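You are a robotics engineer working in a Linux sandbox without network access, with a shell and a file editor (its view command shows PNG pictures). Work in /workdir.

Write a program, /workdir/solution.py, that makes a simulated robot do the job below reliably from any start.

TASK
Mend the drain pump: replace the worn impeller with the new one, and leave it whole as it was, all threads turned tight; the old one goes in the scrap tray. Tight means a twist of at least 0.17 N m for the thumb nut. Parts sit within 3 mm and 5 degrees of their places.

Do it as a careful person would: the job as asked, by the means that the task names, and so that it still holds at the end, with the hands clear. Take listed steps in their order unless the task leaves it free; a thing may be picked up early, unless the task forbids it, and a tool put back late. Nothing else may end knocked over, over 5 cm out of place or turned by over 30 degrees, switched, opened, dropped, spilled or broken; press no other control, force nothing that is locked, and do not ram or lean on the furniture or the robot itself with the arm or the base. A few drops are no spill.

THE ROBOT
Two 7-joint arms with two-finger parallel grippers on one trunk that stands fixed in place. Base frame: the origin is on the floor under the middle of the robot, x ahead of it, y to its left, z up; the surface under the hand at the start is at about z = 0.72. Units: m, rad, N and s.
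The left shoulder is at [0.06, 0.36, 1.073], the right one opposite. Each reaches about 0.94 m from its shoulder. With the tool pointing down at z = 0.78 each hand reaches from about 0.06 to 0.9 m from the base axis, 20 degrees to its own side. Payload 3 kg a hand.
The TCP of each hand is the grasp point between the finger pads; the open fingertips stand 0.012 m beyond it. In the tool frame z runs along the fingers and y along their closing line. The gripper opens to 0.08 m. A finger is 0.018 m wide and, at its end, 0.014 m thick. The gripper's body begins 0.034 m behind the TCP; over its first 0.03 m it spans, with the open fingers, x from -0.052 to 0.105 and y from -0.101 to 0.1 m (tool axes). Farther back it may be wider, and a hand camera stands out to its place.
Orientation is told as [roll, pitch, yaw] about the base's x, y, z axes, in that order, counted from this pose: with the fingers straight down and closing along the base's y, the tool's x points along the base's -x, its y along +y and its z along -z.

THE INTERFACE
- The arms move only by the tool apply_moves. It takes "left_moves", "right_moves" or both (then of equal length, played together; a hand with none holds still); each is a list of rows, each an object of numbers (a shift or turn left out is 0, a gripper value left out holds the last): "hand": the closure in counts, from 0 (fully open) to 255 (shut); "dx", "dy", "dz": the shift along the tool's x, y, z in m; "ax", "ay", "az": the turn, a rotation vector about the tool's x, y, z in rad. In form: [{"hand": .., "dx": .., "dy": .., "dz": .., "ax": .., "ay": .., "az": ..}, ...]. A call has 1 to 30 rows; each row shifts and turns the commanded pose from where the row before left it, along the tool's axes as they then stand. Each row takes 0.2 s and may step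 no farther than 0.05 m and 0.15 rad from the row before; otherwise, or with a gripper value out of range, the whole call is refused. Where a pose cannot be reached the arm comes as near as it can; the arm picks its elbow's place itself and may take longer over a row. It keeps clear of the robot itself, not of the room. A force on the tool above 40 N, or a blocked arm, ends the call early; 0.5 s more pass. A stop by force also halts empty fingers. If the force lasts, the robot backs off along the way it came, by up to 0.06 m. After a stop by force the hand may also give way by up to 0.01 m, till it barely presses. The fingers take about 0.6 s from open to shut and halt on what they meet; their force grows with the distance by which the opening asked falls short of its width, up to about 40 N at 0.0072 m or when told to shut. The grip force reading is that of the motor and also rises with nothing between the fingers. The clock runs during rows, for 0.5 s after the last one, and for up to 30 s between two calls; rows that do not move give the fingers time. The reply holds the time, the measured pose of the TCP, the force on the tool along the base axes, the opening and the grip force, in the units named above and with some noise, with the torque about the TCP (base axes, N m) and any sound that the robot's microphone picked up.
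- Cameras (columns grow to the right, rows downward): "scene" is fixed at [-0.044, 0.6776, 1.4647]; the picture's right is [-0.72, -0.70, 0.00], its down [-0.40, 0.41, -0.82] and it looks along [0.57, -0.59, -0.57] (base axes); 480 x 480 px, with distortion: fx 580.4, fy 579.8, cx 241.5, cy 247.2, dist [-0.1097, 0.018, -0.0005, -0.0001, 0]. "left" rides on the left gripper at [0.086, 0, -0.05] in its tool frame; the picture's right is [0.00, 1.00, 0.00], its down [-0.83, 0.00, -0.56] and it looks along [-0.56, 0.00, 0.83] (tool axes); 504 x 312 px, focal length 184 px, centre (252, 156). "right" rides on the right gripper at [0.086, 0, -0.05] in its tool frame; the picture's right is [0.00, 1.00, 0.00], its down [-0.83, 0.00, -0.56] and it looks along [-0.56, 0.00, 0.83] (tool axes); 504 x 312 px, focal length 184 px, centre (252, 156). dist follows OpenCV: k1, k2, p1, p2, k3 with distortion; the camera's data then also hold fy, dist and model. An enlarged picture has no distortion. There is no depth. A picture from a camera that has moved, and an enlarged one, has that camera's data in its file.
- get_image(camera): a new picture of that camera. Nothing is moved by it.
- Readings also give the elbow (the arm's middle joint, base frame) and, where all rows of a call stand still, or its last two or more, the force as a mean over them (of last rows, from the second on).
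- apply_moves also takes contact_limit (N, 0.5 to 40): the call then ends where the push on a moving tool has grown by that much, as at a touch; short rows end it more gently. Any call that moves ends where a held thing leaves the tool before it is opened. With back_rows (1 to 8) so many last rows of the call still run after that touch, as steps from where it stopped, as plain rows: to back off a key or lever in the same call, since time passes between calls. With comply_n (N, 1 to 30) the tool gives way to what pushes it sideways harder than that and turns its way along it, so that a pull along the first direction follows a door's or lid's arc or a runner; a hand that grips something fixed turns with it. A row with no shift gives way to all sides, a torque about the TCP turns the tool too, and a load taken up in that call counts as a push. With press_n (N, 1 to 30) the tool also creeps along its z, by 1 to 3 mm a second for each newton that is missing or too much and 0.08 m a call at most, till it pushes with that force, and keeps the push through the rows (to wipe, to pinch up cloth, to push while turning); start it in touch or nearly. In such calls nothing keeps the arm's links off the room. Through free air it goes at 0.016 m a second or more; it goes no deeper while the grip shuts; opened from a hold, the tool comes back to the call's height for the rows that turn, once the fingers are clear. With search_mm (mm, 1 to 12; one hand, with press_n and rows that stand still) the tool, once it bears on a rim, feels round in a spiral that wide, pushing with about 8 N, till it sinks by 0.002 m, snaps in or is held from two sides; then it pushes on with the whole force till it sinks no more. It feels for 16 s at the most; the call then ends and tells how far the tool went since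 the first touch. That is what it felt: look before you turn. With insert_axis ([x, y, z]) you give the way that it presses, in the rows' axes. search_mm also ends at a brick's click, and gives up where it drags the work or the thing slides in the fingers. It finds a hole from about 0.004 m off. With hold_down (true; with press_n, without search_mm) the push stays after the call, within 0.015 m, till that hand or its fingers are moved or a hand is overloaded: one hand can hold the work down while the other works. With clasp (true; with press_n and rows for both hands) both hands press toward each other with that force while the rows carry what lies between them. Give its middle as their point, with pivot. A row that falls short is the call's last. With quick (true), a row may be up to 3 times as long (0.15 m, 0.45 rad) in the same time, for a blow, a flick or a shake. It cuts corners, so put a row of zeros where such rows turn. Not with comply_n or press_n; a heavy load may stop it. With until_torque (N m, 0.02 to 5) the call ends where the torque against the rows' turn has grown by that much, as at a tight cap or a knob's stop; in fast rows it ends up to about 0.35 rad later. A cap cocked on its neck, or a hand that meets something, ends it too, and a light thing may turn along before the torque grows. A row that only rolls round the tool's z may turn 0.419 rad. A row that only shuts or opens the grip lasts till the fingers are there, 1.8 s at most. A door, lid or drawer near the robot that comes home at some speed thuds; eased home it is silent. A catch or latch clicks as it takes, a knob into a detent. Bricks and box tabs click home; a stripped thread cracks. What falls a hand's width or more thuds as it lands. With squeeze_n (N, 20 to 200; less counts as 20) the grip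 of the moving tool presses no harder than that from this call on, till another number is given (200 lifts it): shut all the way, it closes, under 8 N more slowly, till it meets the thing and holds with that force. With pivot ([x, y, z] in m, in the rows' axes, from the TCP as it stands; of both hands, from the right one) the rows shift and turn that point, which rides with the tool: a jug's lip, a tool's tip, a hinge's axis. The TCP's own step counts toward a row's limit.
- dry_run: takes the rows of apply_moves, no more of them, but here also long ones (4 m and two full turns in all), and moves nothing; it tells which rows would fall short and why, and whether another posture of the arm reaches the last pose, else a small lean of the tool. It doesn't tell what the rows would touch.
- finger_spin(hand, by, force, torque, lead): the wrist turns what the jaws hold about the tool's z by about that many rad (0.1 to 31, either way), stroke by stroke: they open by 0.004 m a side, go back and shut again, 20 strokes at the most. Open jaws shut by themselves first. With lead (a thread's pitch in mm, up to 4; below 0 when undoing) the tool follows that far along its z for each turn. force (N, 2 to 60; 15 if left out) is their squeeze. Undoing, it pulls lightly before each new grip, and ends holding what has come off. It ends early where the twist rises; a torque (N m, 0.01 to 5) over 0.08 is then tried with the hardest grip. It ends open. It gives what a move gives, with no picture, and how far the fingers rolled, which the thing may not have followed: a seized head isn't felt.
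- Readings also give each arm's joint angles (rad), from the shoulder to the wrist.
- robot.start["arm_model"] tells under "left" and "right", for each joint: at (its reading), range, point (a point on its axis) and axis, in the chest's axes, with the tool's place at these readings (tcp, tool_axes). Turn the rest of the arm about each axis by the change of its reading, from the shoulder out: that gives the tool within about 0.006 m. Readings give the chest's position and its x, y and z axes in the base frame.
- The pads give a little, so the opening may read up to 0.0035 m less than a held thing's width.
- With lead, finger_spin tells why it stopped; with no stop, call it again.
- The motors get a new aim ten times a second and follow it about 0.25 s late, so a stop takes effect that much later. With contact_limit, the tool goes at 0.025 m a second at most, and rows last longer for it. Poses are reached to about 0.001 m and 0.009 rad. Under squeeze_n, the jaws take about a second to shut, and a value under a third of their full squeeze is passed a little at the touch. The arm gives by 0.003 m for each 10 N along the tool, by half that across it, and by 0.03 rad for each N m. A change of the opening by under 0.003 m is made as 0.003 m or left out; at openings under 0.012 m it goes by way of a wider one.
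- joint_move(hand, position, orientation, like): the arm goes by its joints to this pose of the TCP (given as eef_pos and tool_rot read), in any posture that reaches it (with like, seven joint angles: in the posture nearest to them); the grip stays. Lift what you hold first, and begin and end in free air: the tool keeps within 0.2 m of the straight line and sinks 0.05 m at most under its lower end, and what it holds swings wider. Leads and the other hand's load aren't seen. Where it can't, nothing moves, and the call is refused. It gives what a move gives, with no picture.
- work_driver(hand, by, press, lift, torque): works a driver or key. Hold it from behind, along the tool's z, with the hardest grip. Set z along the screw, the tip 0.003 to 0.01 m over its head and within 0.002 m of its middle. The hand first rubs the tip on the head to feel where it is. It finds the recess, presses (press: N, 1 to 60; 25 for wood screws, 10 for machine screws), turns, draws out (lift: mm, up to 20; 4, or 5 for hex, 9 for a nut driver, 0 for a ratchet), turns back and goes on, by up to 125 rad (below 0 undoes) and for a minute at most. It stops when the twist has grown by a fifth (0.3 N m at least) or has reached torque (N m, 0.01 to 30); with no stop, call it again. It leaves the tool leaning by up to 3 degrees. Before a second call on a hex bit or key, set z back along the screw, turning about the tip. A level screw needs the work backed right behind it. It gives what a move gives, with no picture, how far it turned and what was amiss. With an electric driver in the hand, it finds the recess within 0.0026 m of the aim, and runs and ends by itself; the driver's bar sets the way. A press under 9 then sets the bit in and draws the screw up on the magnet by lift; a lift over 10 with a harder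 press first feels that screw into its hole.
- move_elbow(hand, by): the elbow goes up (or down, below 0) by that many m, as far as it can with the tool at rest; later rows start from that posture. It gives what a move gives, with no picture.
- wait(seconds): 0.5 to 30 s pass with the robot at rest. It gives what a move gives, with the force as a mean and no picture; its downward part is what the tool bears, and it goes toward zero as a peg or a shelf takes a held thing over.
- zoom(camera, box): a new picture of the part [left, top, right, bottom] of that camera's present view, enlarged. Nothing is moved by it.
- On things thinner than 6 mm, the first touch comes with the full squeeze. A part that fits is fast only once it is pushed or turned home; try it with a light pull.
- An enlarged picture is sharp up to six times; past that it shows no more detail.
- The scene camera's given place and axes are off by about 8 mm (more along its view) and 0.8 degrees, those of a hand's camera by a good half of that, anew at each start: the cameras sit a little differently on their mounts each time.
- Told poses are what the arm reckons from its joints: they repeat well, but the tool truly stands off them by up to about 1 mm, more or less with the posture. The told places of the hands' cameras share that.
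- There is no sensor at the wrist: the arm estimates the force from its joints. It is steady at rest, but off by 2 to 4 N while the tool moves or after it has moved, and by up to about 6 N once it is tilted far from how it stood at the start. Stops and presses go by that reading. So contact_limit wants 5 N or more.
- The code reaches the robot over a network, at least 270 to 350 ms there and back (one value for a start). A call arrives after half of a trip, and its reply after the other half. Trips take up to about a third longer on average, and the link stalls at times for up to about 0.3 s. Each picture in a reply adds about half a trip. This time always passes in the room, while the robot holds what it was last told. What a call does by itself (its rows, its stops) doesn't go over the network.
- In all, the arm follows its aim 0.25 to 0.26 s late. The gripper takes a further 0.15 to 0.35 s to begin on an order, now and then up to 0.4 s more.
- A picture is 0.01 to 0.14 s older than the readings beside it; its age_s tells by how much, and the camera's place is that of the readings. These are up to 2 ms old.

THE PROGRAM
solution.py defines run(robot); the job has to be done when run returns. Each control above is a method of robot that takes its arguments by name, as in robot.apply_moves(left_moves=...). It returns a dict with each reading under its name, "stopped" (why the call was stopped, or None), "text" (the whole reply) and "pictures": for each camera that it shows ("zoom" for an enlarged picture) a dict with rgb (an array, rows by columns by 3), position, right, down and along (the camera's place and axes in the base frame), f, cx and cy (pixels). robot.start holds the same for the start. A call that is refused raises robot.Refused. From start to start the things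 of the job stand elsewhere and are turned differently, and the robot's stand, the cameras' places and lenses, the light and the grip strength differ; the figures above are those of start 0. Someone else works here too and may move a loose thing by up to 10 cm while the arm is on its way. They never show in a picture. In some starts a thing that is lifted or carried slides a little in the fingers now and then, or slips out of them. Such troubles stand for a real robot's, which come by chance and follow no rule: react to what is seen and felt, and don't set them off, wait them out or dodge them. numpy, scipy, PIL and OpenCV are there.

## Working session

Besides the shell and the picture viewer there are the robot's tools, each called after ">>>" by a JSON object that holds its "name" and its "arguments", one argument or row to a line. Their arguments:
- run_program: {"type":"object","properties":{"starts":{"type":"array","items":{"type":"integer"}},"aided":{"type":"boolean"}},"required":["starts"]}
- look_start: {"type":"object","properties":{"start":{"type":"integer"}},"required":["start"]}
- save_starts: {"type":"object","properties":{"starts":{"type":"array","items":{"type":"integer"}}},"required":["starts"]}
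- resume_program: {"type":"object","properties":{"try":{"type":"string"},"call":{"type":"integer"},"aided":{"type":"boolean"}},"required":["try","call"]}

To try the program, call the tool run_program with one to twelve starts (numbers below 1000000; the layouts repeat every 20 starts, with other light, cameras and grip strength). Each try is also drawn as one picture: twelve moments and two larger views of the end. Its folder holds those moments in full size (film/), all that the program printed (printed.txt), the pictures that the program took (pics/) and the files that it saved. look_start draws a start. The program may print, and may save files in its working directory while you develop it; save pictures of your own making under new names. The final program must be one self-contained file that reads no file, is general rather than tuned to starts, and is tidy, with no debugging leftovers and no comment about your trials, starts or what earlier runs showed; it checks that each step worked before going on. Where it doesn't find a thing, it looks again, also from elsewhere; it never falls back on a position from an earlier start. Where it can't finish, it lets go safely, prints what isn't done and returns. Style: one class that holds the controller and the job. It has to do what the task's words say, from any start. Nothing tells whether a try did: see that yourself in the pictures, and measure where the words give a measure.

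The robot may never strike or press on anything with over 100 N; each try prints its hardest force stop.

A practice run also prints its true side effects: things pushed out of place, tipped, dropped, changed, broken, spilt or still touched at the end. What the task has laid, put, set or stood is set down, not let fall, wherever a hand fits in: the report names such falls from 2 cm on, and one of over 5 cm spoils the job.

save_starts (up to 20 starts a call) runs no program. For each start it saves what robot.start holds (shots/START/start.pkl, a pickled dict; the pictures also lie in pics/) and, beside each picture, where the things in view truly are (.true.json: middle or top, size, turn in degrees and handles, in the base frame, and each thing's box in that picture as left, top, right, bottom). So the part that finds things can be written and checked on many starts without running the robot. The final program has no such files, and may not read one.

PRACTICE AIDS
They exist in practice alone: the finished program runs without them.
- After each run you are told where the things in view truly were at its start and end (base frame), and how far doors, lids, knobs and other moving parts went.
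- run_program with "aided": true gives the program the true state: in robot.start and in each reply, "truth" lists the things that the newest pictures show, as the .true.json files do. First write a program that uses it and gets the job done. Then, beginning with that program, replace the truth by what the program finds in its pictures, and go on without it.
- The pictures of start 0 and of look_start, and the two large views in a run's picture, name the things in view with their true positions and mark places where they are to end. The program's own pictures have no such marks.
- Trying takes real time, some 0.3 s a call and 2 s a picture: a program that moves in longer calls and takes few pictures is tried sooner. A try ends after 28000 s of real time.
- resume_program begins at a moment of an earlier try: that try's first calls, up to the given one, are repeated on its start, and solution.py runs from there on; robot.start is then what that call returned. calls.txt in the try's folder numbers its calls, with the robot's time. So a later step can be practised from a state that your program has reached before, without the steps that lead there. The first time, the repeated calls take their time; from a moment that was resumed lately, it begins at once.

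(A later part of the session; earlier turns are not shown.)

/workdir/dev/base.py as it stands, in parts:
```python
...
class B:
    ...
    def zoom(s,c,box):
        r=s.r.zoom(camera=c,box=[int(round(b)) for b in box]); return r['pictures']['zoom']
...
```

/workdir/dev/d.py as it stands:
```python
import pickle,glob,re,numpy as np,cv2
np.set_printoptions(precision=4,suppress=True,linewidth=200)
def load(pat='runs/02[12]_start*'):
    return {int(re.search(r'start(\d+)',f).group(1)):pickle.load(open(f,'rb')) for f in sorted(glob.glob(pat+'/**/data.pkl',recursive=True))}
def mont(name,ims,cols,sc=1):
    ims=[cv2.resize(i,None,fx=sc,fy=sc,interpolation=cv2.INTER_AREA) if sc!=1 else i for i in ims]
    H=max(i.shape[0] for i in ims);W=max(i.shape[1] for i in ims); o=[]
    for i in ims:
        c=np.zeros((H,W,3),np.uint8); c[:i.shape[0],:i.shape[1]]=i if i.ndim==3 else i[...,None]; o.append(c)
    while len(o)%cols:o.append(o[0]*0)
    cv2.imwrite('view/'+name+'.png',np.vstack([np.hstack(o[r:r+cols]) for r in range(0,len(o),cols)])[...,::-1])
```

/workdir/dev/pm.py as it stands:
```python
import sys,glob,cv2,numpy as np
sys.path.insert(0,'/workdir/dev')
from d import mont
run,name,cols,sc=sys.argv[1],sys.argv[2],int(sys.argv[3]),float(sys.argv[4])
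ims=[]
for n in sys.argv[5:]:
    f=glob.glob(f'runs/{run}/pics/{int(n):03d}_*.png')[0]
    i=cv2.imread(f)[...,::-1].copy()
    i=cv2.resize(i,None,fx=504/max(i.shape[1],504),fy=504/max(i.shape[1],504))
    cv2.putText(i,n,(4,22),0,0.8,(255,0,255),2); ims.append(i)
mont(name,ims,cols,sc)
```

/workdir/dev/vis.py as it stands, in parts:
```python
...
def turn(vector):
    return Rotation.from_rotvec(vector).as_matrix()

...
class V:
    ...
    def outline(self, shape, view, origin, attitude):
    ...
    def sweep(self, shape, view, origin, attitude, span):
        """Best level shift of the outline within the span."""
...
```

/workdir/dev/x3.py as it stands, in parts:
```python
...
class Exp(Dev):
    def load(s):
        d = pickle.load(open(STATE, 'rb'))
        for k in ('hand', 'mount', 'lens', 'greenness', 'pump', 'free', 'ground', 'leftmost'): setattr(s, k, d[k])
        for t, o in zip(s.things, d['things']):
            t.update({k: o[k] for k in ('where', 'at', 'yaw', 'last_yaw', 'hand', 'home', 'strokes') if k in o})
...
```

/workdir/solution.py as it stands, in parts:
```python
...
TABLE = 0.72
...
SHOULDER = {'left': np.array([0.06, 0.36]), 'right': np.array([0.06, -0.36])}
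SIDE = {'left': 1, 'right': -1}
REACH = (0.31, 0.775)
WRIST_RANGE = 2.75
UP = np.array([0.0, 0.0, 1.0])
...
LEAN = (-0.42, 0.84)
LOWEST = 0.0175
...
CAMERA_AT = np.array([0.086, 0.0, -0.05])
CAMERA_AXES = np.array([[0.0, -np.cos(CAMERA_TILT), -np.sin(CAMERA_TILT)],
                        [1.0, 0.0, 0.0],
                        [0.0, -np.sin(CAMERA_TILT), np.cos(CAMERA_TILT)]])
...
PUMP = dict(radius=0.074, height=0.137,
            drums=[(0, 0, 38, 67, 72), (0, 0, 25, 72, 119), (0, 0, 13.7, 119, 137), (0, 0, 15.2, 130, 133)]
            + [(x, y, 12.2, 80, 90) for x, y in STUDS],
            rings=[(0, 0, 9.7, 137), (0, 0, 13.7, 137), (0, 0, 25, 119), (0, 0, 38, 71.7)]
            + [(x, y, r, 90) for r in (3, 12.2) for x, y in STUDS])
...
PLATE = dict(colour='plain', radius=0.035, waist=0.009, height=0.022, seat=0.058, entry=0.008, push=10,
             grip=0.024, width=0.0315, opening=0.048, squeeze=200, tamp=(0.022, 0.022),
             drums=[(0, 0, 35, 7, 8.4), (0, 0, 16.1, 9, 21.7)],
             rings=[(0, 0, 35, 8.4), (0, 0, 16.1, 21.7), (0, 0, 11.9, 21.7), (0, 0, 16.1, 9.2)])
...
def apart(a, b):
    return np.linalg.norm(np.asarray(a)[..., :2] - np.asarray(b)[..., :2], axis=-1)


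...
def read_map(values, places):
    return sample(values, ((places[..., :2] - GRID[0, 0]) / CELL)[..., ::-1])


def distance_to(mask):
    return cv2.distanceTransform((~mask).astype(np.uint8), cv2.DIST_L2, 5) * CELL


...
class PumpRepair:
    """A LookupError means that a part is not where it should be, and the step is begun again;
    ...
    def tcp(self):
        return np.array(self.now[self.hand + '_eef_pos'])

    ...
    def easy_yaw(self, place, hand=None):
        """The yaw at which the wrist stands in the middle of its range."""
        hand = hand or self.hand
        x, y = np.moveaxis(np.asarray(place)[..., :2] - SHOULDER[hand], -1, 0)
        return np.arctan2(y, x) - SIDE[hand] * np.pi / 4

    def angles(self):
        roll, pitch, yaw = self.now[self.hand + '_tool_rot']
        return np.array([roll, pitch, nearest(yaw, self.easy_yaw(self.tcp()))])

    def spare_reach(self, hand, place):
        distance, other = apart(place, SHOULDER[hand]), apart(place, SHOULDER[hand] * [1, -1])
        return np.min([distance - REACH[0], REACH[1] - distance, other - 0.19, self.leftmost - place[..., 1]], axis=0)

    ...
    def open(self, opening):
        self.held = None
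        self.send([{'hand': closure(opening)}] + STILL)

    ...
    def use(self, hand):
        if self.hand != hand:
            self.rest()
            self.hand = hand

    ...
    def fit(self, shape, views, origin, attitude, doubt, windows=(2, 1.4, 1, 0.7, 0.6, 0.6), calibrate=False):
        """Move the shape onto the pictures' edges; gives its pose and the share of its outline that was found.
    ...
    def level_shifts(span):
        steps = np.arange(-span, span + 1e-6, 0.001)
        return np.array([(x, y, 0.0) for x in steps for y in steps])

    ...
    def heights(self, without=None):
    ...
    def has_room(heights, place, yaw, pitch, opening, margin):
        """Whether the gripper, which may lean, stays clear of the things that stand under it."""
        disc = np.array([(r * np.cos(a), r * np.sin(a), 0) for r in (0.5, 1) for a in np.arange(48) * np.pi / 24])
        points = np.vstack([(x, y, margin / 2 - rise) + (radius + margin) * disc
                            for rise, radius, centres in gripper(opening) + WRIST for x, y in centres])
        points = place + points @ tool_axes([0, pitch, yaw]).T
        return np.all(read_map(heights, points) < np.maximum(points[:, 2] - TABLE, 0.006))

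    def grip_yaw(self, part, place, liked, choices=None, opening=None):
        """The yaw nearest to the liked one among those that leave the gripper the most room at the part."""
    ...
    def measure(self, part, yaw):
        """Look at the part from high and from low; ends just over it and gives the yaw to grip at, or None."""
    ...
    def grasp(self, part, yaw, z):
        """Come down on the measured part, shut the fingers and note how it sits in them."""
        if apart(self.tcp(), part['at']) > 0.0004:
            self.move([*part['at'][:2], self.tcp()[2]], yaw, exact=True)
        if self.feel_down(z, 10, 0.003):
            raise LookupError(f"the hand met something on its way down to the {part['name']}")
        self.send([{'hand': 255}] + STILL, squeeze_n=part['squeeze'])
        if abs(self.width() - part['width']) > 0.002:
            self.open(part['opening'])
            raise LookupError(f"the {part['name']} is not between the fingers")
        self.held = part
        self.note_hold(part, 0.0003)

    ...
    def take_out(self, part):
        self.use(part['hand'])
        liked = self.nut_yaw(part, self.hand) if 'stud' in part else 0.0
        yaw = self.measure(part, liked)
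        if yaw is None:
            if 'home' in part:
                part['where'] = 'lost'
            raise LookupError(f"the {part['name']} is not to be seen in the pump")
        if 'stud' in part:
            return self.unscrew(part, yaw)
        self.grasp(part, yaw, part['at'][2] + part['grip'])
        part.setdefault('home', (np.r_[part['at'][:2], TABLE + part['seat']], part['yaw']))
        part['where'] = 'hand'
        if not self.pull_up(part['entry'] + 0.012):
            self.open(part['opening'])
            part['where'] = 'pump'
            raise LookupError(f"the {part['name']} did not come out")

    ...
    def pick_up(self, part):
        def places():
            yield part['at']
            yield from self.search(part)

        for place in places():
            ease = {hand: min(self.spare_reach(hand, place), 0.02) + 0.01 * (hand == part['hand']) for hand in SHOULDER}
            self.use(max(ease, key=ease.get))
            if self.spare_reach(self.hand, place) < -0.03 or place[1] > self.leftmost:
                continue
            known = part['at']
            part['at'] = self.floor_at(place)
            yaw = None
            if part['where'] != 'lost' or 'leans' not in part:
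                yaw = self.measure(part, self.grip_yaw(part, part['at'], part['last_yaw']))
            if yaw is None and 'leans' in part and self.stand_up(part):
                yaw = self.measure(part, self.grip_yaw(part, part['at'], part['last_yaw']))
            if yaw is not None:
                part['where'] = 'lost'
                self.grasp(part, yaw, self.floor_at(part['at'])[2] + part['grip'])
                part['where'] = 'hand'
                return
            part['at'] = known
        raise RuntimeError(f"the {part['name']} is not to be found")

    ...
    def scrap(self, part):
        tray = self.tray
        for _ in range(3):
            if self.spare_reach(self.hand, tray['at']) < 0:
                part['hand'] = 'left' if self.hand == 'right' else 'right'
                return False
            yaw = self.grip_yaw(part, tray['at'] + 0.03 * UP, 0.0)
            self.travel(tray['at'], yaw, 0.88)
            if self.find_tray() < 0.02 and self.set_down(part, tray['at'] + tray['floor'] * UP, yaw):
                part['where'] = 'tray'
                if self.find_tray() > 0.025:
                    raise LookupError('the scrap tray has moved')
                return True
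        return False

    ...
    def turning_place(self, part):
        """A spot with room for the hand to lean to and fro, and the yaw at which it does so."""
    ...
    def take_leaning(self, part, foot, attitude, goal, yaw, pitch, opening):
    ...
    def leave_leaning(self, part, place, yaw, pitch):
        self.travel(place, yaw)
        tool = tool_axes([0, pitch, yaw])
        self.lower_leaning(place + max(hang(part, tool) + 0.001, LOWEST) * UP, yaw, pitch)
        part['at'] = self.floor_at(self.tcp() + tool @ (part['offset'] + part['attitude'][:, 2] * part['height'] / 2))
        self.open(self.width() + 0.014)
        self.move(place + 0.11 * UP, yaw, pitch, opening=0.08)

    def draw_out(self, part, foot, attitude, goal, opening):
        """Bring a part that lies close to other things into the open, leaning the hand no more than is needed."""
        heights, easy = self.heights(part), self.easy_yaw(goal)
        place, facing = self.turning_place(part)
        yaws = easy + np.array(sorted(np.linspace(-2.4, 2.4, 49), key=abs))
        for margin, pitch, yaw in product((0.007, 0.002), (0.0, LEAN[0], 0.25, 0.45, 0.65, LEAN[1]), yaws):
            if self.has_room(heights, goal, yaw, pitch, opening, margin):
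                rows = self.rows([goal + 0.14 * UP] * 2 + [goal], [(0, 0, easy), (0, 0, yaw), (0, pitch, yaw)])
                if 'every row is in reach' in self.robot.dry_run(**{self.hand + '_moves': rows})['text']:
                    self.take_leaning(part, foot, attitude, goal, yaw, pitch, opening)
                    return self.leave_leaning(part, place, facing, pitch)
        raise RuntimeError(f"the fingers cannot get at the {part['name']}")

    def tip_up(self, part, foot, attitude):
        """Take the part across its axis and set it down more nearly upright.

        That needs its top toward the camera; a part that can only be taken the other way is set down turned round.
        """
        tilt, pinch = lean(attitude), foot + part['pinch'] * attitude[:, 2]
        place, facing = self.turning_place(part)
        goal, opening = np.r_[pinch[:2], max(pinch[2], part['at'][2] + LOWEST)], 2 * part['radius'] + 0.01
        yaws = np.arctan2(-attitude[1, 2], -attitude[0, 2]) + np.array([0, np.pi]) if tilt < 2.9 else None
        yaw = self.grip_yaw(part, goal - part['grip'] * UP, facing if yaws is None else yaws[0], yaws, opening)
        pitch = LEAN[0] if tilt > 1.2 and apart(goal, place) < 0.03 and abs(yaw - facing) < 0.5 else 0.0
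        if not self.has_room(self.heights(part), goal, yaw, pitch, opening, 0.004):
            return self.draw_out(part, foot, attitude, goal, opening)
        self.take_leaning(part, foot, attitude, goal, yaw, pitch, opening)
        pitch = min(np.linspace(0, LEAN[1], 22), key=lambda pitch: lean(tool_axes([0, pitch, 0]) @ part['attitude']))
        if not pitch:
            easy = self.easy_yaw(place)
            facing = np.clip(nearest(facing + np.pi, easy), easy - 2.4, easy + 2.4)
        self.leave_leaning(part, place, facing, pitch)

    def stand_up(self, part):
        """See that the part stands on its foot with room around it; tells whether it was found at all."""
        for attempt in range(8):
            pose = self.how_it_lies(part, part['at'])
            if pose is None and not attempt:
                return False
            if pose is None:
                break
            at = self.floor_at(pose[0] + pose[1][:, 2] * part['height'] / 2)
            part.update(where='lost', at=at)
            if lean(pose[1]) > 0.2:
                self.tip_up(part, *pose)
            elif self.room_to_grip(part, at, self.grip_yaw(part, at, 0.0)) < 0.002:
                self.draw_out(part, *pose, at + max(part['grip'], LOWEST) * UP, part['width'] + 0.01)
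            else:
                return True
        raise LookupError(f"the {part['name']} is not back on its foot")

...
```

View /workdir/view/a.png

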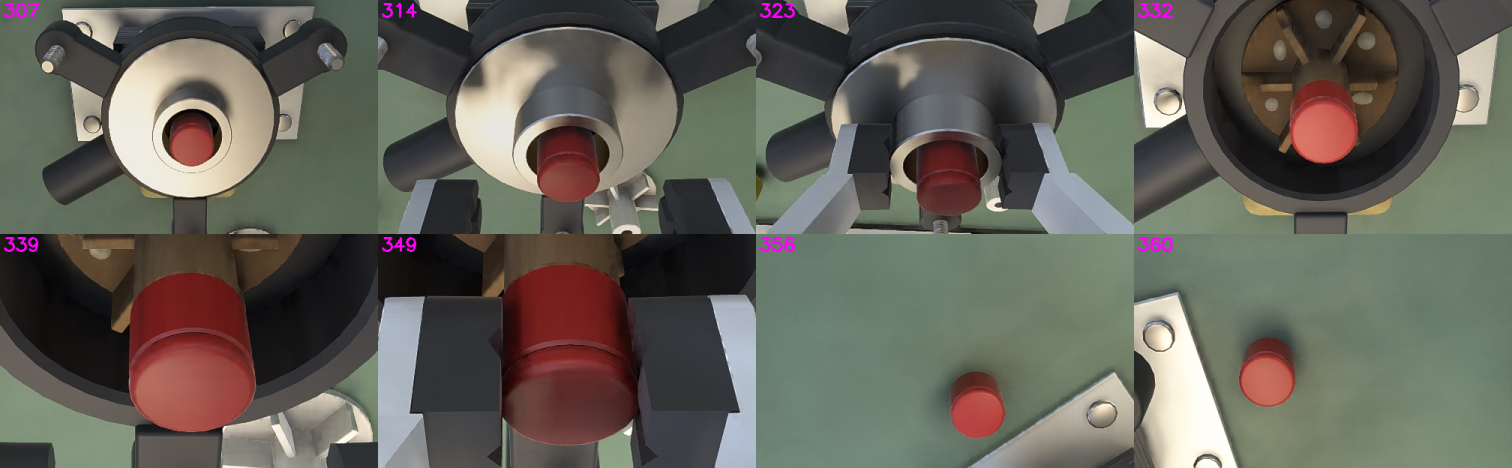

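```bash
cd /workdir/dev; cat > k5.py <<'E'
from sol import *
from multiprocessing import Pool
class R: start={}
s=PumpRepair(R); s.hand='left'; s.pump['left']=(np.array([0.44,0.08,0.72]),0.0)
for t,p in zip(s.nuts+s.stack[:3],[(0.567,-0.05),(0.458,0.262),(0.292,0.034),(0.582,0.321),(0.519,-0.11),(0.327,0.117)]): t.update(where='table',at=np.r_[p,0.72])
s.tray.update(where='table',at=np.array([0.377,-0.092,0.72])); s.new.update(where='table',at=np.array([0.557,0.119,0.72]))
s.worn.update(where='pump',at=np.array([0.44,0.08,0.764]))
cap=s.stack[3]; H=s.heights(cap)
def opts(xy,hand,pitches,offs,margin=0.002,opening=0.0263):
    goal=np.r_[xy,0.7375]; easy=s.easy_yaw(goal,hand)
    return [(p,off,int(np.degrees(y))) for off in offs for p in pitches for y in easy+np.linspace(-2.4,2.4,49)
            if s.has_room(H,goal+abs(off)*0.5*UP+off*np.array([np.cos(y),np.sin(y),0]),y,p,opening,margin)]
P0=(0,-0.42,0.25,0.45,0.65,0.84); P1=P0+(-0.25,0.55,1.0)
def f(xy):
    a=bool(opts(xy,'left',P0,[0])); b=a or bool(opts(xy,'right',P0,[0]))
    c=b or any(opts(xy,h,P1,[0.004,-0.004]) for h in SHOULDER)
    return a,b,c
if __name__=='__main__':
    for h in SHOULDER: print(h,opts([0.434,0.162],h,P1,[0,0.004,-0.004]))
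    room=distance_to(H>0.001)
    g=np.arange(-0.11,0.111,0.01); pts=[np.array([0.44+x,0.08+y]) for x in g for y in g]
    ok=[read_map(room,p[None])[0]>0.008 and apart(p,[0.44,0.08])<0.115 for p in pts]
    with Pool(8) as pool: r=iter(pool.map(f,[p for p,o in zip(pts,ok) if o]))
    ch=[('.' if a else 'R' if b else 'o' if c else 'X') if o else ' ' for o in ok for a,b,c in [next(r) if o else (0,0,0)]]
    for row in np.array(ch).reshape(len(g),-1)[::-1,::-1]: print(' '.join(row))
    print({k:ch.count(k) for k in '.RoX'})
E
nproc; time timeout 500 python3 k5.py
```

```text
2
left [(0.65, 0.004, 58), (0.65, 0.004, 64), (0.84, 0.004, 41), (0.84, 0.004, 58), (0.84, 0.004, 64), (0.55, 0.004, 58), (0.55, 0.004, 64), (1.0, 0.004, 47), (1.0, 0.004, 58), (1.0, 0.004, 64)]
right [(0.84, 0, 70), (0.84, 0, 76), (0.84, 0, 82), (0.55, 0, 76), (0.55, 0, 82), (1.0, 0, 70), (1.0, 0, 76), (1.0, 0, 82), (1.0, 0, 87), (0.45, 0.004, 70), (0.45, 0.004, 76), (0.65, 0.004, 59), (0.65, 0.004, 65), (0.65, 0.004, 70), (0.65, 0.004, 76), (0.65, 0.004, 82), (0.65, 0.004, 87), (0.65, 0.004, 93), (0.84, 0.004, 42), (0.84, 0.004, 59), (0.84, 0.004, 65), (0.84, 0.004, 70), (0.84, 0.004, 76), (0.84, 0.004, 82), (0.84, 0.004, 87), (0.84, 0.004, 93), (0.55, 0.004, 59), (0.55, 0.004, 65), (1.0, 0.004, 47), (1.0, 0.004, 59), (1.0, 0.004, 65), (1.0, 0.004, 70), (1.0, 0.004, 76), (1.0, 0.004, 82), (1.0, 0.004, 87), (1.0, 0.004, 93), (0.55, -0.004, 70), (1.0, -0.004, 76)]
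                      . . . .                
                    . . . . . . .            
        . .       . o . . . . . . . .        
      . . . . . . o X   o . . . . . . .      
    . . . . . . o X       X X o . . . . .    
    . . . . . o X X       X X X o . . . .    
  . . . . . o X               X   X . . . .  
  . . . .                           o . . .  
. . . .                               . . . .
. . . .                               o . . .
. . . R o                           X o . . .
. . . R                               X o . .
. . . R X                           X X . . .
. . . R                               X o o X
. . . R                               X X X X
  . . R X                           X X o o  
  . . R R X X X X X X X X X X X X X X X . X  
    . . . o o o o o R . . o o o o o o . o    
    . . . . . . . . . . . . . . . . . o .    
      . .           . . . . . . . . . .      
                      . . . . . . . .        
                        . . . . .            
                        X . .                
{'.': 165, 'R': 9, 'o': 30, 'X': 43}
real	0m41.078s
user	1m18.632s
sys	0m0.279s
```

```bash
cd /workdir; python3 - <<'E'
import glob,re,collections,numpy as np
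Q=collections.defaultdict(list)
for f in glob.glob('runs/039_*/log.txt')+glob.glob('runs/041_*/log.txt')+glob.glob('runs/050_*/log.txt')+glob.glob('runs/049_*/log.txt'):
    step=None;seen=set()
    for l in open(f):
        if l.startswith('=='):
            step=re.sub(r' \d$','',l[3:].split(' t ')[0]); first=l[3:].split(' t ')[0] not in seen; seen.add(l[3:].split(' t ')[0])
        m=re.match(r'\s+fit (\w+) .* q ([0-9.]+)',l)
        if m and first and m[1] in('measure','stands_proud','calibrate'): Q[step,m[1]].append(float(m[2]))
for k,v in sorted(Q.items()): print(k,len(v),np.sort(v)[:7],np.median(v))
E
L=$(python3 - <<'E'
import glob,json
o=[]
for f in sorted(glob.glob('/workdir/runs/056_start228/pics/*zoom.json')):
    j=json.load(open(f)); o.append((f[-13:-10],j['position']))
k=[i for i,(n,p) in enumerate(o) if abs(p[2]-0.992)<0.003 and abs(p[0]-0.304)<0.01][0]
print(' '.join(n for n,p in o[k:k+4]))
E
); python3 dev/pm.py 056_start228 a 4 0.75 $L
```

```text
('find the pump, the new impeller and the scrap tray', 'calibrate') 88 [0.63 0.63 0.65 0.65 0.66 0.66 0.67] 0.735
('fit the new impeller', 'measure') 113 [0.78 0.79 0.81 0.84 0.84 0.85 0.86] 0.92
('fit the new impeller', 'stands_proud') 47 [0.64 0.65 0.7  0.72 0.73 0.75 0.76] 0.82
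('refit cover', 'measure') 90 [0.65 0.67 0.7  0.7  0.72 0.73 0.74] 0.82
('refit cover', 'stands_proud') 28 [0.62 0.64 0.64 0.66 0.67 0.67 0.68] 0.705
('refit shaft cap', 'measure') 70 [0.04 0.54 0.64 0.83 0.9  0.91 0.91] 0.97
('refit shaft cap', 'stands_proud') 29 [0.96 0.97 0.97 0.97 0.97 0.97 0.98] 0.98
('refit strainer', 'measure') 62 [0.05 0.54 0.78 0.82 0.84 0.85 0.85] 0.91
('refit strainer', 'stands_proud') 29 [0.73 0.76 0.79 0.82 0.84 0.85 0.85] 0.9
('refit thumb nut', 'measure') 175 [0.01 0.48 0.56 0.74 0.75 0.76 0.76] 0.86
('refit wear plate', 'measure') 66 [0.02 0.55 0.79 0.82 0.84 0.85 0.85] 0.91
('refit wear plate', 'stands_proud') 29 [0.7  0.7  0.73 0.75 0.75 0.76 0.76] 0.79
('scrap the worn impeller', 'measure') 114 [0.56 0.62 0.62 0.66 0.67 0.67 0.67] 0.855
('take off cover', 'measure') 123 [0.34 0.5  0.57 0.58 0.61 0.61 0.63] 0.76
('take off shaft cap', 'measure') 82 [0.65 0.88 0.9  0.9  0.93 0.93 0.94] 0.97
('take off strainer', 'measure') 82 [0.68 0.72 0.76 0.78 0.78 0.78 0.78] 0.87
('take off thumb nut', 'measure') 252 [0.76 0.77 0.77 0.78 0.79 0.79 0.79] 0.89
('take off wear plate', 'measure') 82 [0.59 0.71 0.71 0.73 0.73 0.73 0.74] 0.86
('tighten thumb nut', 'stands_proud') 84 [0.77 0.8  0.82 0.83 0.83 0.83 0.83] 0.88
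```

View /workdir/view/a.png

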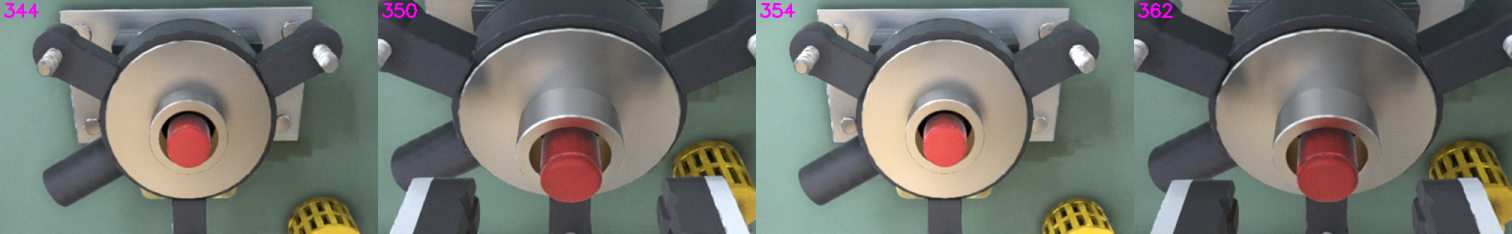

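```bash
cd /workdir/dev; cat > k6.py <<'E'
from sol import *
import json,glob,sys
np.set_printoptions(precision=2,suppress=True)
t=np.radians(33.96); AX=np.array([[0,-np.cos(t),-np.sin(t)],[1,0,0],[0,-np.sin(t),np.cos(t)]])
def V(run,n,w):
    f=f'/workdir/runs/{run}/pics/{n:03d}_zoom'; j=json.load(open(f+'.json')); rgb=cv2.imread(f+'.png')[...,::-1].astype('f4')
    U,_,W=np.linalg.svd(np.array([j['right'],j['down'],j['along']]).T@AX.T); tool=U@W
    return dict(hand='left',tcp=j['position']-tool@CAMERA_AT,tool=tool,width=w,rgb=rgb,smooth=cv2.GaussianBlur(np.sqrt(rgb+10),(0,0),0.8),size=np.array(rgb.shape[1::-1]),f=j['f'],centre=np.array([j['cx'],j['cy']])-0.5)
class R: start={}
def setup(run,axis):
    s=PumpRepair(R); s.hand='left'; axis=np.r_[axis,TABLE]
    ns=[int(f[-13:-10]) for f in sorted(glob.glob(f'/workdir/runs/{run}/pics/*zoom.json'))]
    views=[V(run,n,0.08) for n in ns[:5]]
    seen=[s.sweep(PUMP,v,axis,np.eye(3),s.level_shifts(0.026))[:2] for v in views]
    g=np.linalg.lstsq(np.vstack([np.c_[np.eye(2),-v['tool'][:2,:2]] for v in views]),np.concatenate(seen),rcond=None)[0]
    s.mount['left'][:3]+=CAMERA_AXES.T@[*g[2:],0]
    axis,A,q=s.fit(PUMP,views,np.r_[g[:2],TABLE],np.eye(3),(0.01,0.0002,1e-4,0.05),(5,5,4,4,3,3,2,2,1.5,1.2,1,0.8,0.6,0.6,0.6),calibrate=True)
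    return s,axis,q
if __name__=='__main__':
  for run,ax,pairs in (('056_start228',[0.39,0.18],[(344,350),(354,362)]),('051_start204',[0.44,0.08],[(306,313),(318,321)]),('056_start224',[0.44,0.08],[(307,314)])):
    s,axis,q=setup(run,ax); print(run,axis*1000,q)
    for a,b in pairs:
        at=axis+PLATE['seat']*UP; z=at[2]; vs=[V(run,a,0.048),V(run,b,0.048)]; d=(0.0007,0.0005,1e-4,1e-4)
        at1,_,q1=s.fit(PLATE,vs[:1],at,np.eye(3),d); at2,_,q2=s.fit(PLATE,vs,np.r_[at1[:2],z],np.eye(3),d)
        at3,_,q3=s.fit(PLATE,vs,at,np.eye(3),d,(1,0.7,0.6,0.6))
        print('  ',(at1-at)*1000,'%.2f'%q1,(at2-at)*1000,'%.2f'%q2,'| narrow',(at3-at)*1000,'%.2f'%q3,'tcp',(vs[1]['tcp']-at)*1000)
E
python3 k6.py
```

```text
056_start228 [390.99 180.13 720.  ] 0.4401741325855255
   [0.5  0.04 0.44] 0.90 [0.56 0.11 0.38] 0.38 | narrow [0.49 0.1  0.19] 0.36 tcp [-0.07  0.19 48.87]
   [0.16 0.28 0.38] 0.90 [0.14 0.41 0.56] 0.52 | narrow [0.11 0.33 0.47] 0.40 tcp [-0.03  0.35 49.58]
051_start204 [440.5   79.46 720.01] 0.7228320240974426
   [ 0.22 -0.4  -0.13] 0.92 [ 0.07 -0.25  0.31] 0.75 | narrow [ 0.06 -0.22  0.33] 0.76 tcp [-0.04 -1.03 48.61]
   [ 0.43 -0.02 -0.09] 0.91 [0.3  0.08 0.15] 0.77 | narrow [0.27 0.08 0.17] 0.78 tcp [ 0.39  0.51 49.22]
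056_start224 [439.63  80.19 720.  ] 0.697043240070343
   [ 0.31  0.18 -0.05] 0.93 [ 0.3   0.14 -0.06] 0.83 | narrow [ 0.27  0.14 -0.03] 0.83 tcp [ 1.45  0.37 47.8 ]
```

```bash
cd /workdir/dev; cat > k7.py <<'E'
from k6 import *
import pickle
D=[];names=[]
for d in sorted(glob.glob('/workdir/runs/050_*')+glob.glob('/workdir/runs/041_*')):
    try: data=pickle.load(open(d+'/data.pkl','rb'))
    except Exception as e: continue
    js=[json.load(open(f)) for f in sorted(glob.glob(d+'/pics/*zoom.json'),key=lambda f:int(f.split('/')[-1].split('_')[0]))]
    vs=[v for v in data['views'] if v['f']>260]
    js=[j for j in js if j['f']>260]
    k=0
    for v in vs:
        m=[i for i in range(k,min(k+4,len(js))) if abs(js[i]['f']-v['f'])<0.06 and abs(js[i]['cy']-0.5-v['centre'][1])<0.06]
        if not m: continue
        j=js[m[0]]; k=m[0]+1
        U,_,W=np.linalg.svd(np.array([j['right'],j['down'],j['along']]).T@AX.T); tool=U@W
        q=min([f['q'] for f in v.get('fits',[]) if f['who']=='measure'] or [9])
        D.append(np.r_[v['tool'].T@(j['position']-v['tcp']-v['tool']@CAMERA_AT)*1000,Rotation.from_matrix(v['tool'].T@tool).as_rotvec()*1000,q]); names.append((d[-11:],v['n']))
D=np.array(D); print(len(D),'median',np.median(D,0)[:6],'std',D.std(0)[:6]); E=D[:,:6]-np.median(D,0)[:6]
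print('pct pos',np.percentile(np.linalg.norm(E[:,:3],axis=1),[50,90,99,100]),'rot',np.percentile(np.linalg.norm(E[:,3:],axis=1),[50,90,99,100]))
for i in np.argsort(-np.linalg.norm(E[:,:3],axis=1))[:10]: print(names[i],E[i],D[i,6])
for i,n in enumerate(names):
    if 0.2<D[i,6]<0.58: print('lowq',n,E[i],D[i,6])
E
python3 k7.py; cat > k8.py <<'E'
from k6 import *
for run,ax in (('056_start228',[0.39,0.18]),('051_start208',[0.39,0.18]),('056_start222',[0.39,0.23]),('056_start210',[0.39,0.13]),('056_start218',[0.39,0.13])):
    s,axis,q=setup(run,ax); print(run,axis*1000,q,s.mount['left']*1000)
E
python3 k8.py
```

```text
1785 median [ 0.25 -0.06 -1.6   0.12 -4.58 -0.13] std [0.88 0.78 0.65 0.95 0.95 0.95]
pct pos [1.3  1.62 2.85 3.34] rot [1.48 2.33 3.06 3.96]
('041_start32', 79) [-3.02  0.21  1.4  -1.66 -1.35  0.74] 0.7393214702606201
('041_start32', 59) [-2.65 -1.01  1.43  0.08 -0.8  -0.29] 0.9360775351524353
('041_start32', 68) [-2.75 -0.84  1.3   0.6  -1.63  0.63] 9.0
('041_start32', 75) [-2.75 -0.44  1.47  0.46 -0.53  0.03] 0.8596042394638062
('041_start32', 7) [-2.9   0.14  1.1  -0.11 -0.66  0.71] 9.0
('041_start32', 66) [-2.75 -0.24  1.37  1.56 -1.17  1.  ] 9.0
('041_start32', 54) [-2.74 -0.49  1.17  0.08 -1.72  2.95] 0.9902912378311157
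('041_start32', 53) [-2.59 -0.05  1.45  0.79 -1.32  1.15] 9.0
('041_start32', 42) [-2.45 -0.28  1.63  0.58 -1.18 -0.24] 9.0
('041_start32', 34) [-2.55 -0.45  1.4   0.42 -1.15  0.93] 0.9345892071723938
lowq ('041_start35', 90) [ 0.95 -0.81 -0.13  0.61 -0.75 -0.39] 0.47922489047050476
lowq ('050_start46', 134) [-0.31  1.16 -0.03 -0.81  0.84  0.02] 0.213829904794693
lowq ('050_start55', 62) [ 0.29 -0.09  1.5  -0.11 -0.79  0.5 ] 0.5611225962638855
056_start228 [390.99 180.13 720.  ] 0.4401741325855255 [-0.65  3.57  0.01  3.46 -2.92 10.61]
051_start208 [391.49 181.61 720.01] 0.5456314086914062 [ 0.5  -1.1   8.33 -2.4  -5.38 -0.71]
056_start222 [389.86 229.2  720.01] 0.7063538432121277 [ 2.35 -3.76  5.57 -4.36  1.2  15.27]
056_start210 [390.3  128.87 720.01] 0.7252872586250305 [ -3.86  -2.77   2.12 -12.17   7.28 -11.07]
056_start218 [388.61 131.06 720.  ] 0.6831468939781189 [-1.1   3.19 -0.11  1.11 -3.64 -3.91]
```

```bash
cd /workdir/dev; python3 - <<'E'
s=open('k7.py').read()
s=s.replace("names.append((d[-11:],v['n']))","names.append((d[-11:],v['hand'],v['n']))")
s=s.replace("print('pct pos'","G=[n[:2] for n in names]\nfor g in set(G):\n    m=np.array([x==g for x in G]); E[m]=D[m,:6]-np.median(D[m,:6],0)\nprint('pct pos'")
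open('k7.py','w').write(s)
E
python3 k7.py; cat > k8.py <<'E'
from k6 import *
from d import mont
import os; os.chdir('/workdir')
ims=[]
for run,ax in (('056_start228',[0.39,0.18]),('051_start208',[0.39,0.18])):
    s,axis,q=setup(run,ax)
    ns=[int(f[-13:-10]) for f in sorted(glob.glob(f'/workdir/runs/{run}/pics/*zoom.json'))]; print(ns[:16])
    for n in ns[:5]:
        v=V(run,n,0.08); _,px,_=s.outline(PUMP,v,axis,np.eye(3)); im=v['rgb'].astype('u1').copy()
        for p in px: cv2.circle(im,(int(round(p[0])),int(round(p[1]))),1,(255,0,255),-1)
        ims.append(im); print(n,v['tcp']*1000,'%.2f'%s.fit(PUMP,[v],axis,np.eye(3),(1e-6,)*4,(0.6,))[2])
mont('a',ims,5,0.62)
E
python3 k8.py
```

```text
1785 median [ 0.25 -0.06 -1.6   0.12 -4.58 -0.13] std [0.88 0.78 0.65 0.95 0.95 0.95]
pct pos [0.4  1.99 2.71 2.97] rot [1.16 2.07 3.35 4.01]
('041_start32', 'left', 88) [ 2.81  0.95 -0.11 -1.6   1.49 -0.01] 9.0
('041_start37', 'left', 19) [-2.65  1.23 -0.04 -0.22  0.29  0.  ] 0.931034505367279
('041_start39', 'left', 19) [ 1.05 -2.7  -0.07 -1.36  1.64  0.6 ] 0.913294792175293
('050_start40', 'left', 9) [ 1.06 -2.65  0.34 -3.18  0.55 -1.39] 9.0
('041_start36', 'left', 19) [-2.85  0.19 -0.12  0.4   2.22 -0.34] 0.9190751314163208
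('041_start38', 'left', 9) [-1.37  2.47  0.25 -0.29 -0.35 -1.61] 9.0
('041_start37', 'left', 89) [-2.41  1.49  0.04  0.42  0.79 -0.08] 9.0
('041_start39', 'left', 76) [ 0.48 -2.78  0.04 -0.84 -0.15 -1.33] 9.0
('050_start41', 'left', 80) [ 1.22  2.52  0.14  0.01 -1.89  0.36] 9.0
('041_start38', 'left', 20) [-1.85  2.08 -0.29 -0.99  0.44  0.39] 0.8367347121238708
lowq ('041_start35', 'left', 90) [ 0.1  -0.17 -0.03  0.83 -0.42 -1.06] 0.47922489047050476
lowq ('050_start46', 'left', 134) [-0.56  0.17 -0.03 -0.7   0.75  0.98] 0.213829904794693
lowq ('050_start55', 'right', 62) [ 0.29 -0.17  0.13  0.32 -0.85  0.33] 0.5611225962638855
[10, 14, 18, 20, 23, 31, 35, 39, 41, 44, 52, 61, 72, 125, 138, 146]
10 [408.5298 213.2322 972.2874] 0.76
14 [388.4078 178.743  971.8193] 0.75
18 [388.8827 178.7929 892.2474] 0.42
20 [389.0871 178.5855 892.0377] 0.66
23 [374.8119 153.2465 971.2574] 0.71
[10, 14, 18, 20, 23, 31, 35, 39, 41, 44, 51, 60, 64, 116, 127, 135]
10 [407.3541 218.144  971.5771] 0.70
14 [389.2165 183.3275 972.3061] 0.68
18 [388.6991 183.0083 892.5387] 0.54
20 [389.2666 182.8675 892.2636] 0.68
23 [373.8086 157.5433 971.9037] 0.72
```

View /workdir/view/a.png

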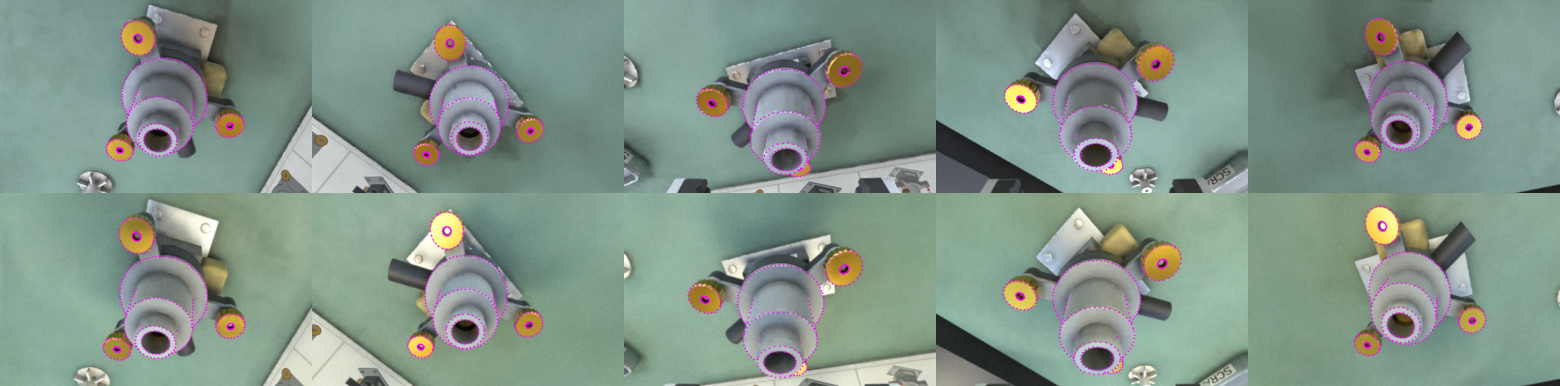

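```bash
cd /workdir; f=$(grep -l "stopped on its way" runs/050_*/printed.txt | head -3); echo $f; for g in $f; do l=${g%printed.txt}log.txt; grep -n -B7 -m1 "passed its limit\|changed by as much.*" /dev/null; tail -14 $l | cut -c1-230; done | head -32
python3 - <<'E'
s=open('dev/sol.py').read()
def rep(a,b):
    global s
    assert s.count(a)==1,(s.count(a),a); s=s.replace(a,b)
rep('''        yaw = self.measure(part, liked)
        if yaw is None:
            if 'home' in part:
                part['where'] = 'lost'
            raise LookupError(f"the {part['name']} is not to be seen in the pump")
''','''        for swing in (0.0, np.pi / 6, -np.pi / 6):
            yaw = self.measure(part, liked + swing)
            if yaw is not None:
                break
        else:
            if 'home' in part:
                part['where'] = 'lost'
            raise LookupError(f"the {part['name']} is not to be seen in the pump")
        yaw -= swing
''')
rep('''        if apart(self.tcp(), part['at']) > 0.0004:
''','''        if apart(self.tcp(), part['at']) > 0.0004 or abs(self.angles()[2] - yaw) > 0.02:
''')
rep('''        for place in places():
            ease =''','''        upright = part['where'] != 'lost' or 'leans' not in part
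        part['where'] = 'lost'
        for place in places():
            ease =''')
rep('''            yaw = None
            if part['where'] != 'lost' or 'leans' not in part:
                yaw = self.measure(part, self.grip_yaw(part, part['at'], part['last_yaw']))
''','''            yaw = self.measure(part, self.grip_yaw(part, part['at'], part['last_yaw'])) if upright else None
''')
rep('''            if yaw is not None:
                part['where'] = 'lost'
''','''            if yaw is not None:
''')
i=s.index('    def draw_out('); j=s.index('    def tip_up(')
s=s[:i]+'''    def ways_in(self, part, goal, opening, hand):
        """Places, yaws and leans at which this hand has room to take the part, the roomiest and plainest first."""
        heights = self.heights(part)
        yaws = self.easy_yaw(goal, hand) + np.array(sorted(np.linspace(-2.4, 2.4, 49), key=abs))
        pitches = (0.0, LEAN[0], 0.25, 0.45, 0.55, 0.65, LEAN[1])
        for (margin, back), pitch, yaw in product(((0.007, 0), (0.002, 0), (0.002, 0.004)), pitches, yaws):
            place = goal + turn(yaw * UP) @ [back * np.sign(pitch), 0, back / 2]
            if self.has_room(heights, place, yaw, pitch, opening, margin):
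                yield place, yaw, pitch

    def draw_out(self, part, foot, attitude, goal, opening):
        """Bring a part that lies close to other things into the open, or change to the hand that can."""
        easy = self.easy_yaw(goal)
        for grip, yaw, pitch in self.ways_in(part, goal, opening, self.hand):
            rows = self.rows([grip + 0.14 * UP] * 2 + [grip], [(0, 0, easy), (0, 0, yaw), (0, pitch, yaw)])
            if 'every row is in reach' in self.robot.dry_run(**{self.hand + '_moves': rows})['text']:
                place, facing = self.turning_place(part)
                self.take_leaning(part, foot, attitude, grip, yaw, pitch, opening)
                return self.leave_leaning(part, place, facing, pitch)
        other = OTHER[self.hand]
        if self.spare_reach(other, goal) < 0 or not any(self.ways_in(part, goal, opening, other)):
            raise RuntimeError(f"the fingers cannot get at the {part['name']}")
        self.use(other)

'''+s[j:]
rep("SIDE = {'left': 1, 'right': -1}\n","SIDE = {'left': 1, 'right': -1}\nOTHER = {'left': 'right', 'right': 'left'}\n")
rep("part['hand'] = 'left' if self.hand == 'right' else 'right'","part['hand'] = OTHER[self.hand]")
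rep("squeeze=200, tamp=(0.022, 0.022),\n","squeeze=200, tamp=(0.022, 0.022), leans=(0,), pinch=0.015,\n")
rep("at + max(part['grip'], LOWEST) * UP","at + max(part['grip'] + 0.001, LOWEST) * UP")
open('dev/sol.py','w').write(s)
E
awk 'length>120{print FILENAME":"FNR": "length}' dev/sol.py
```

```text
runs/050_start44/printed.txt runs/050_start46/printed.txt
      fit look_at_hold pic 88 #616 [375.3, 225.7, 720.1] d [0.04, -0.09, -0.01] yaw -44.6 lean 0.3 q 0.90 [([0.375, 0.226, 0.731], -135.0, 0)]
    note_hold left ['wear plate', 0.0003] -> None tcp [375.3, 225.9, 743.7] yaw -44.9 F [1.6, 0.7, -0.1] w 0.0311 g 41.1  off [-0.03, -0.15, 23.6]
    travel left [[0.4402, 0.0804, 0.778], -0.002] -> None tcp [439.7, 79.9, 844.3] yaw -0.5 F [1.6, 1.4, -1.3] w 0.0311 g 40.6 q [2.63, -0.48, -2.08, 2.44, -0.79, 0.61, 1.18] 
      fit look_at_hold pic 89 #620 [440.0, 80.2, 790.4] d [-0.02, -0.08, 0.06] yaw 0.3 lean 0.1 q 0.88 [([0.44, 0.08, 0.801], -90.0, 0)]
    hold_is_unchanged left ['wear plate'] -> True tcp [440.0, 80.4, 813.9] yaw 0.0 F [1.3, 1.0, -0.4] w 0.0311 g 41.1  
      ! #621 apply_moves stopped in row 21 (left hand): the force on the tool changed by as much as was asked; the commanded pose now lies on the row's lin [0.44, 0.08, 0.8019] [2.0, 1.0, -0.3] 0.0311
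    feel_down left [0.7936, 10, 0.0008] -> True tcp [440.1, 80.1, 801.9] yaw 0.0 F [2.2, 1.2, -0.5] w 0.0311 g 41.7  
      fit stands_proud pic 90 #625 [440.2, 80.0, 778.3] d [-0.01, -0.48, -0.22] yaw 0.2 lean 0.0 q 0.80 [([0.44, 0.08, 0.789], -90.0, 0)]
    stands_proud left ['wear plate', [0.4402, 0.0804, 0.778]] -> 0.0003 tcp [439.9, 80.5, 822.1] yaw 0.0 F [2.8, -0.7, 0.3] w 0.0481 g 0.0  
== refit strainer t 1745.6 #625
    travel raised RuntimeError('the left hand cannot reach [ 0.521 -0.11   0.906]') #632
      ! #633 apply_moves stopped in row 15 (left hand): the arm was blocked; the commanded pose is now the measured one [0.4512, 0.3516, 0.9809] [0.2, 0.0, -0.6] 0.0341
    travel raised LookupError('the left hand was stopped on its way') #633
end 1759.7 pics 90 cpu 47
      fit measure pic 138 #926 [618.9, 137.5, 720.0] d [-0.08, 0.48, 0.02] yaw 0.4 lean 0.0 q 0.17 
      ! #928 apply_moves stopped in row 5 (left hand): the force on the tool passed its limit at 40 N (the readings are from after the stop); the commanded [0.726, 0.1026, 0.9617] [0.0, 3.1, 0.9] 0.0481
    travel raised LookupError('the left hand was stopped on its way') #928
== refit wear plate t 2425.6 #929
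      ! #931 apply_moves stopped in row 2 (left hand): the force on the tool changed by as much as was asked; the commanded pose now lies on the row's line [0.7483, 0.0943, 0.9391] [1.9, 0.4, 3.1] 0.0481
    travel raised LookupError('the left hand was stopped on its way') #931
== refit wear plate t 2431.4 #932
      ! #935 apply_moves stopped in row 2 (left hand): the force on the tool changed by as much as was asked; the commanded pose now lies on the row's line [0.7485, 0.0935, 0.9391] [-0.6, 0.6, 3.5] 0.0481
    travel raised LookupError('the left hand was stopped on its way') #935
== refit wear plate t 2439.1 #936
      ! #939 apply_moves stopped in row 2 (left hand): the force on the tool changed by as much as was asked; the commanded pose now lies on the row's line [0.7486, 0.0943, 0.9391] [-1.9, -1.2, 3.6] 0.0481
    travel raised LookupError('the left hand was stopped on its way') #939
    travel left [[0.42, 0.58], 0.0, 1.02] -> None tcp [420.4, 580.3, 1020.2] yaw -0.1 F [2.4, 0.3, 0.7] w 0.0601 g 0.0 q [1.79, 0.44, -2.36, 2.53, 0.37, 0.96, -0.84] 
end 2453.0 pics 138 cpu 86
```

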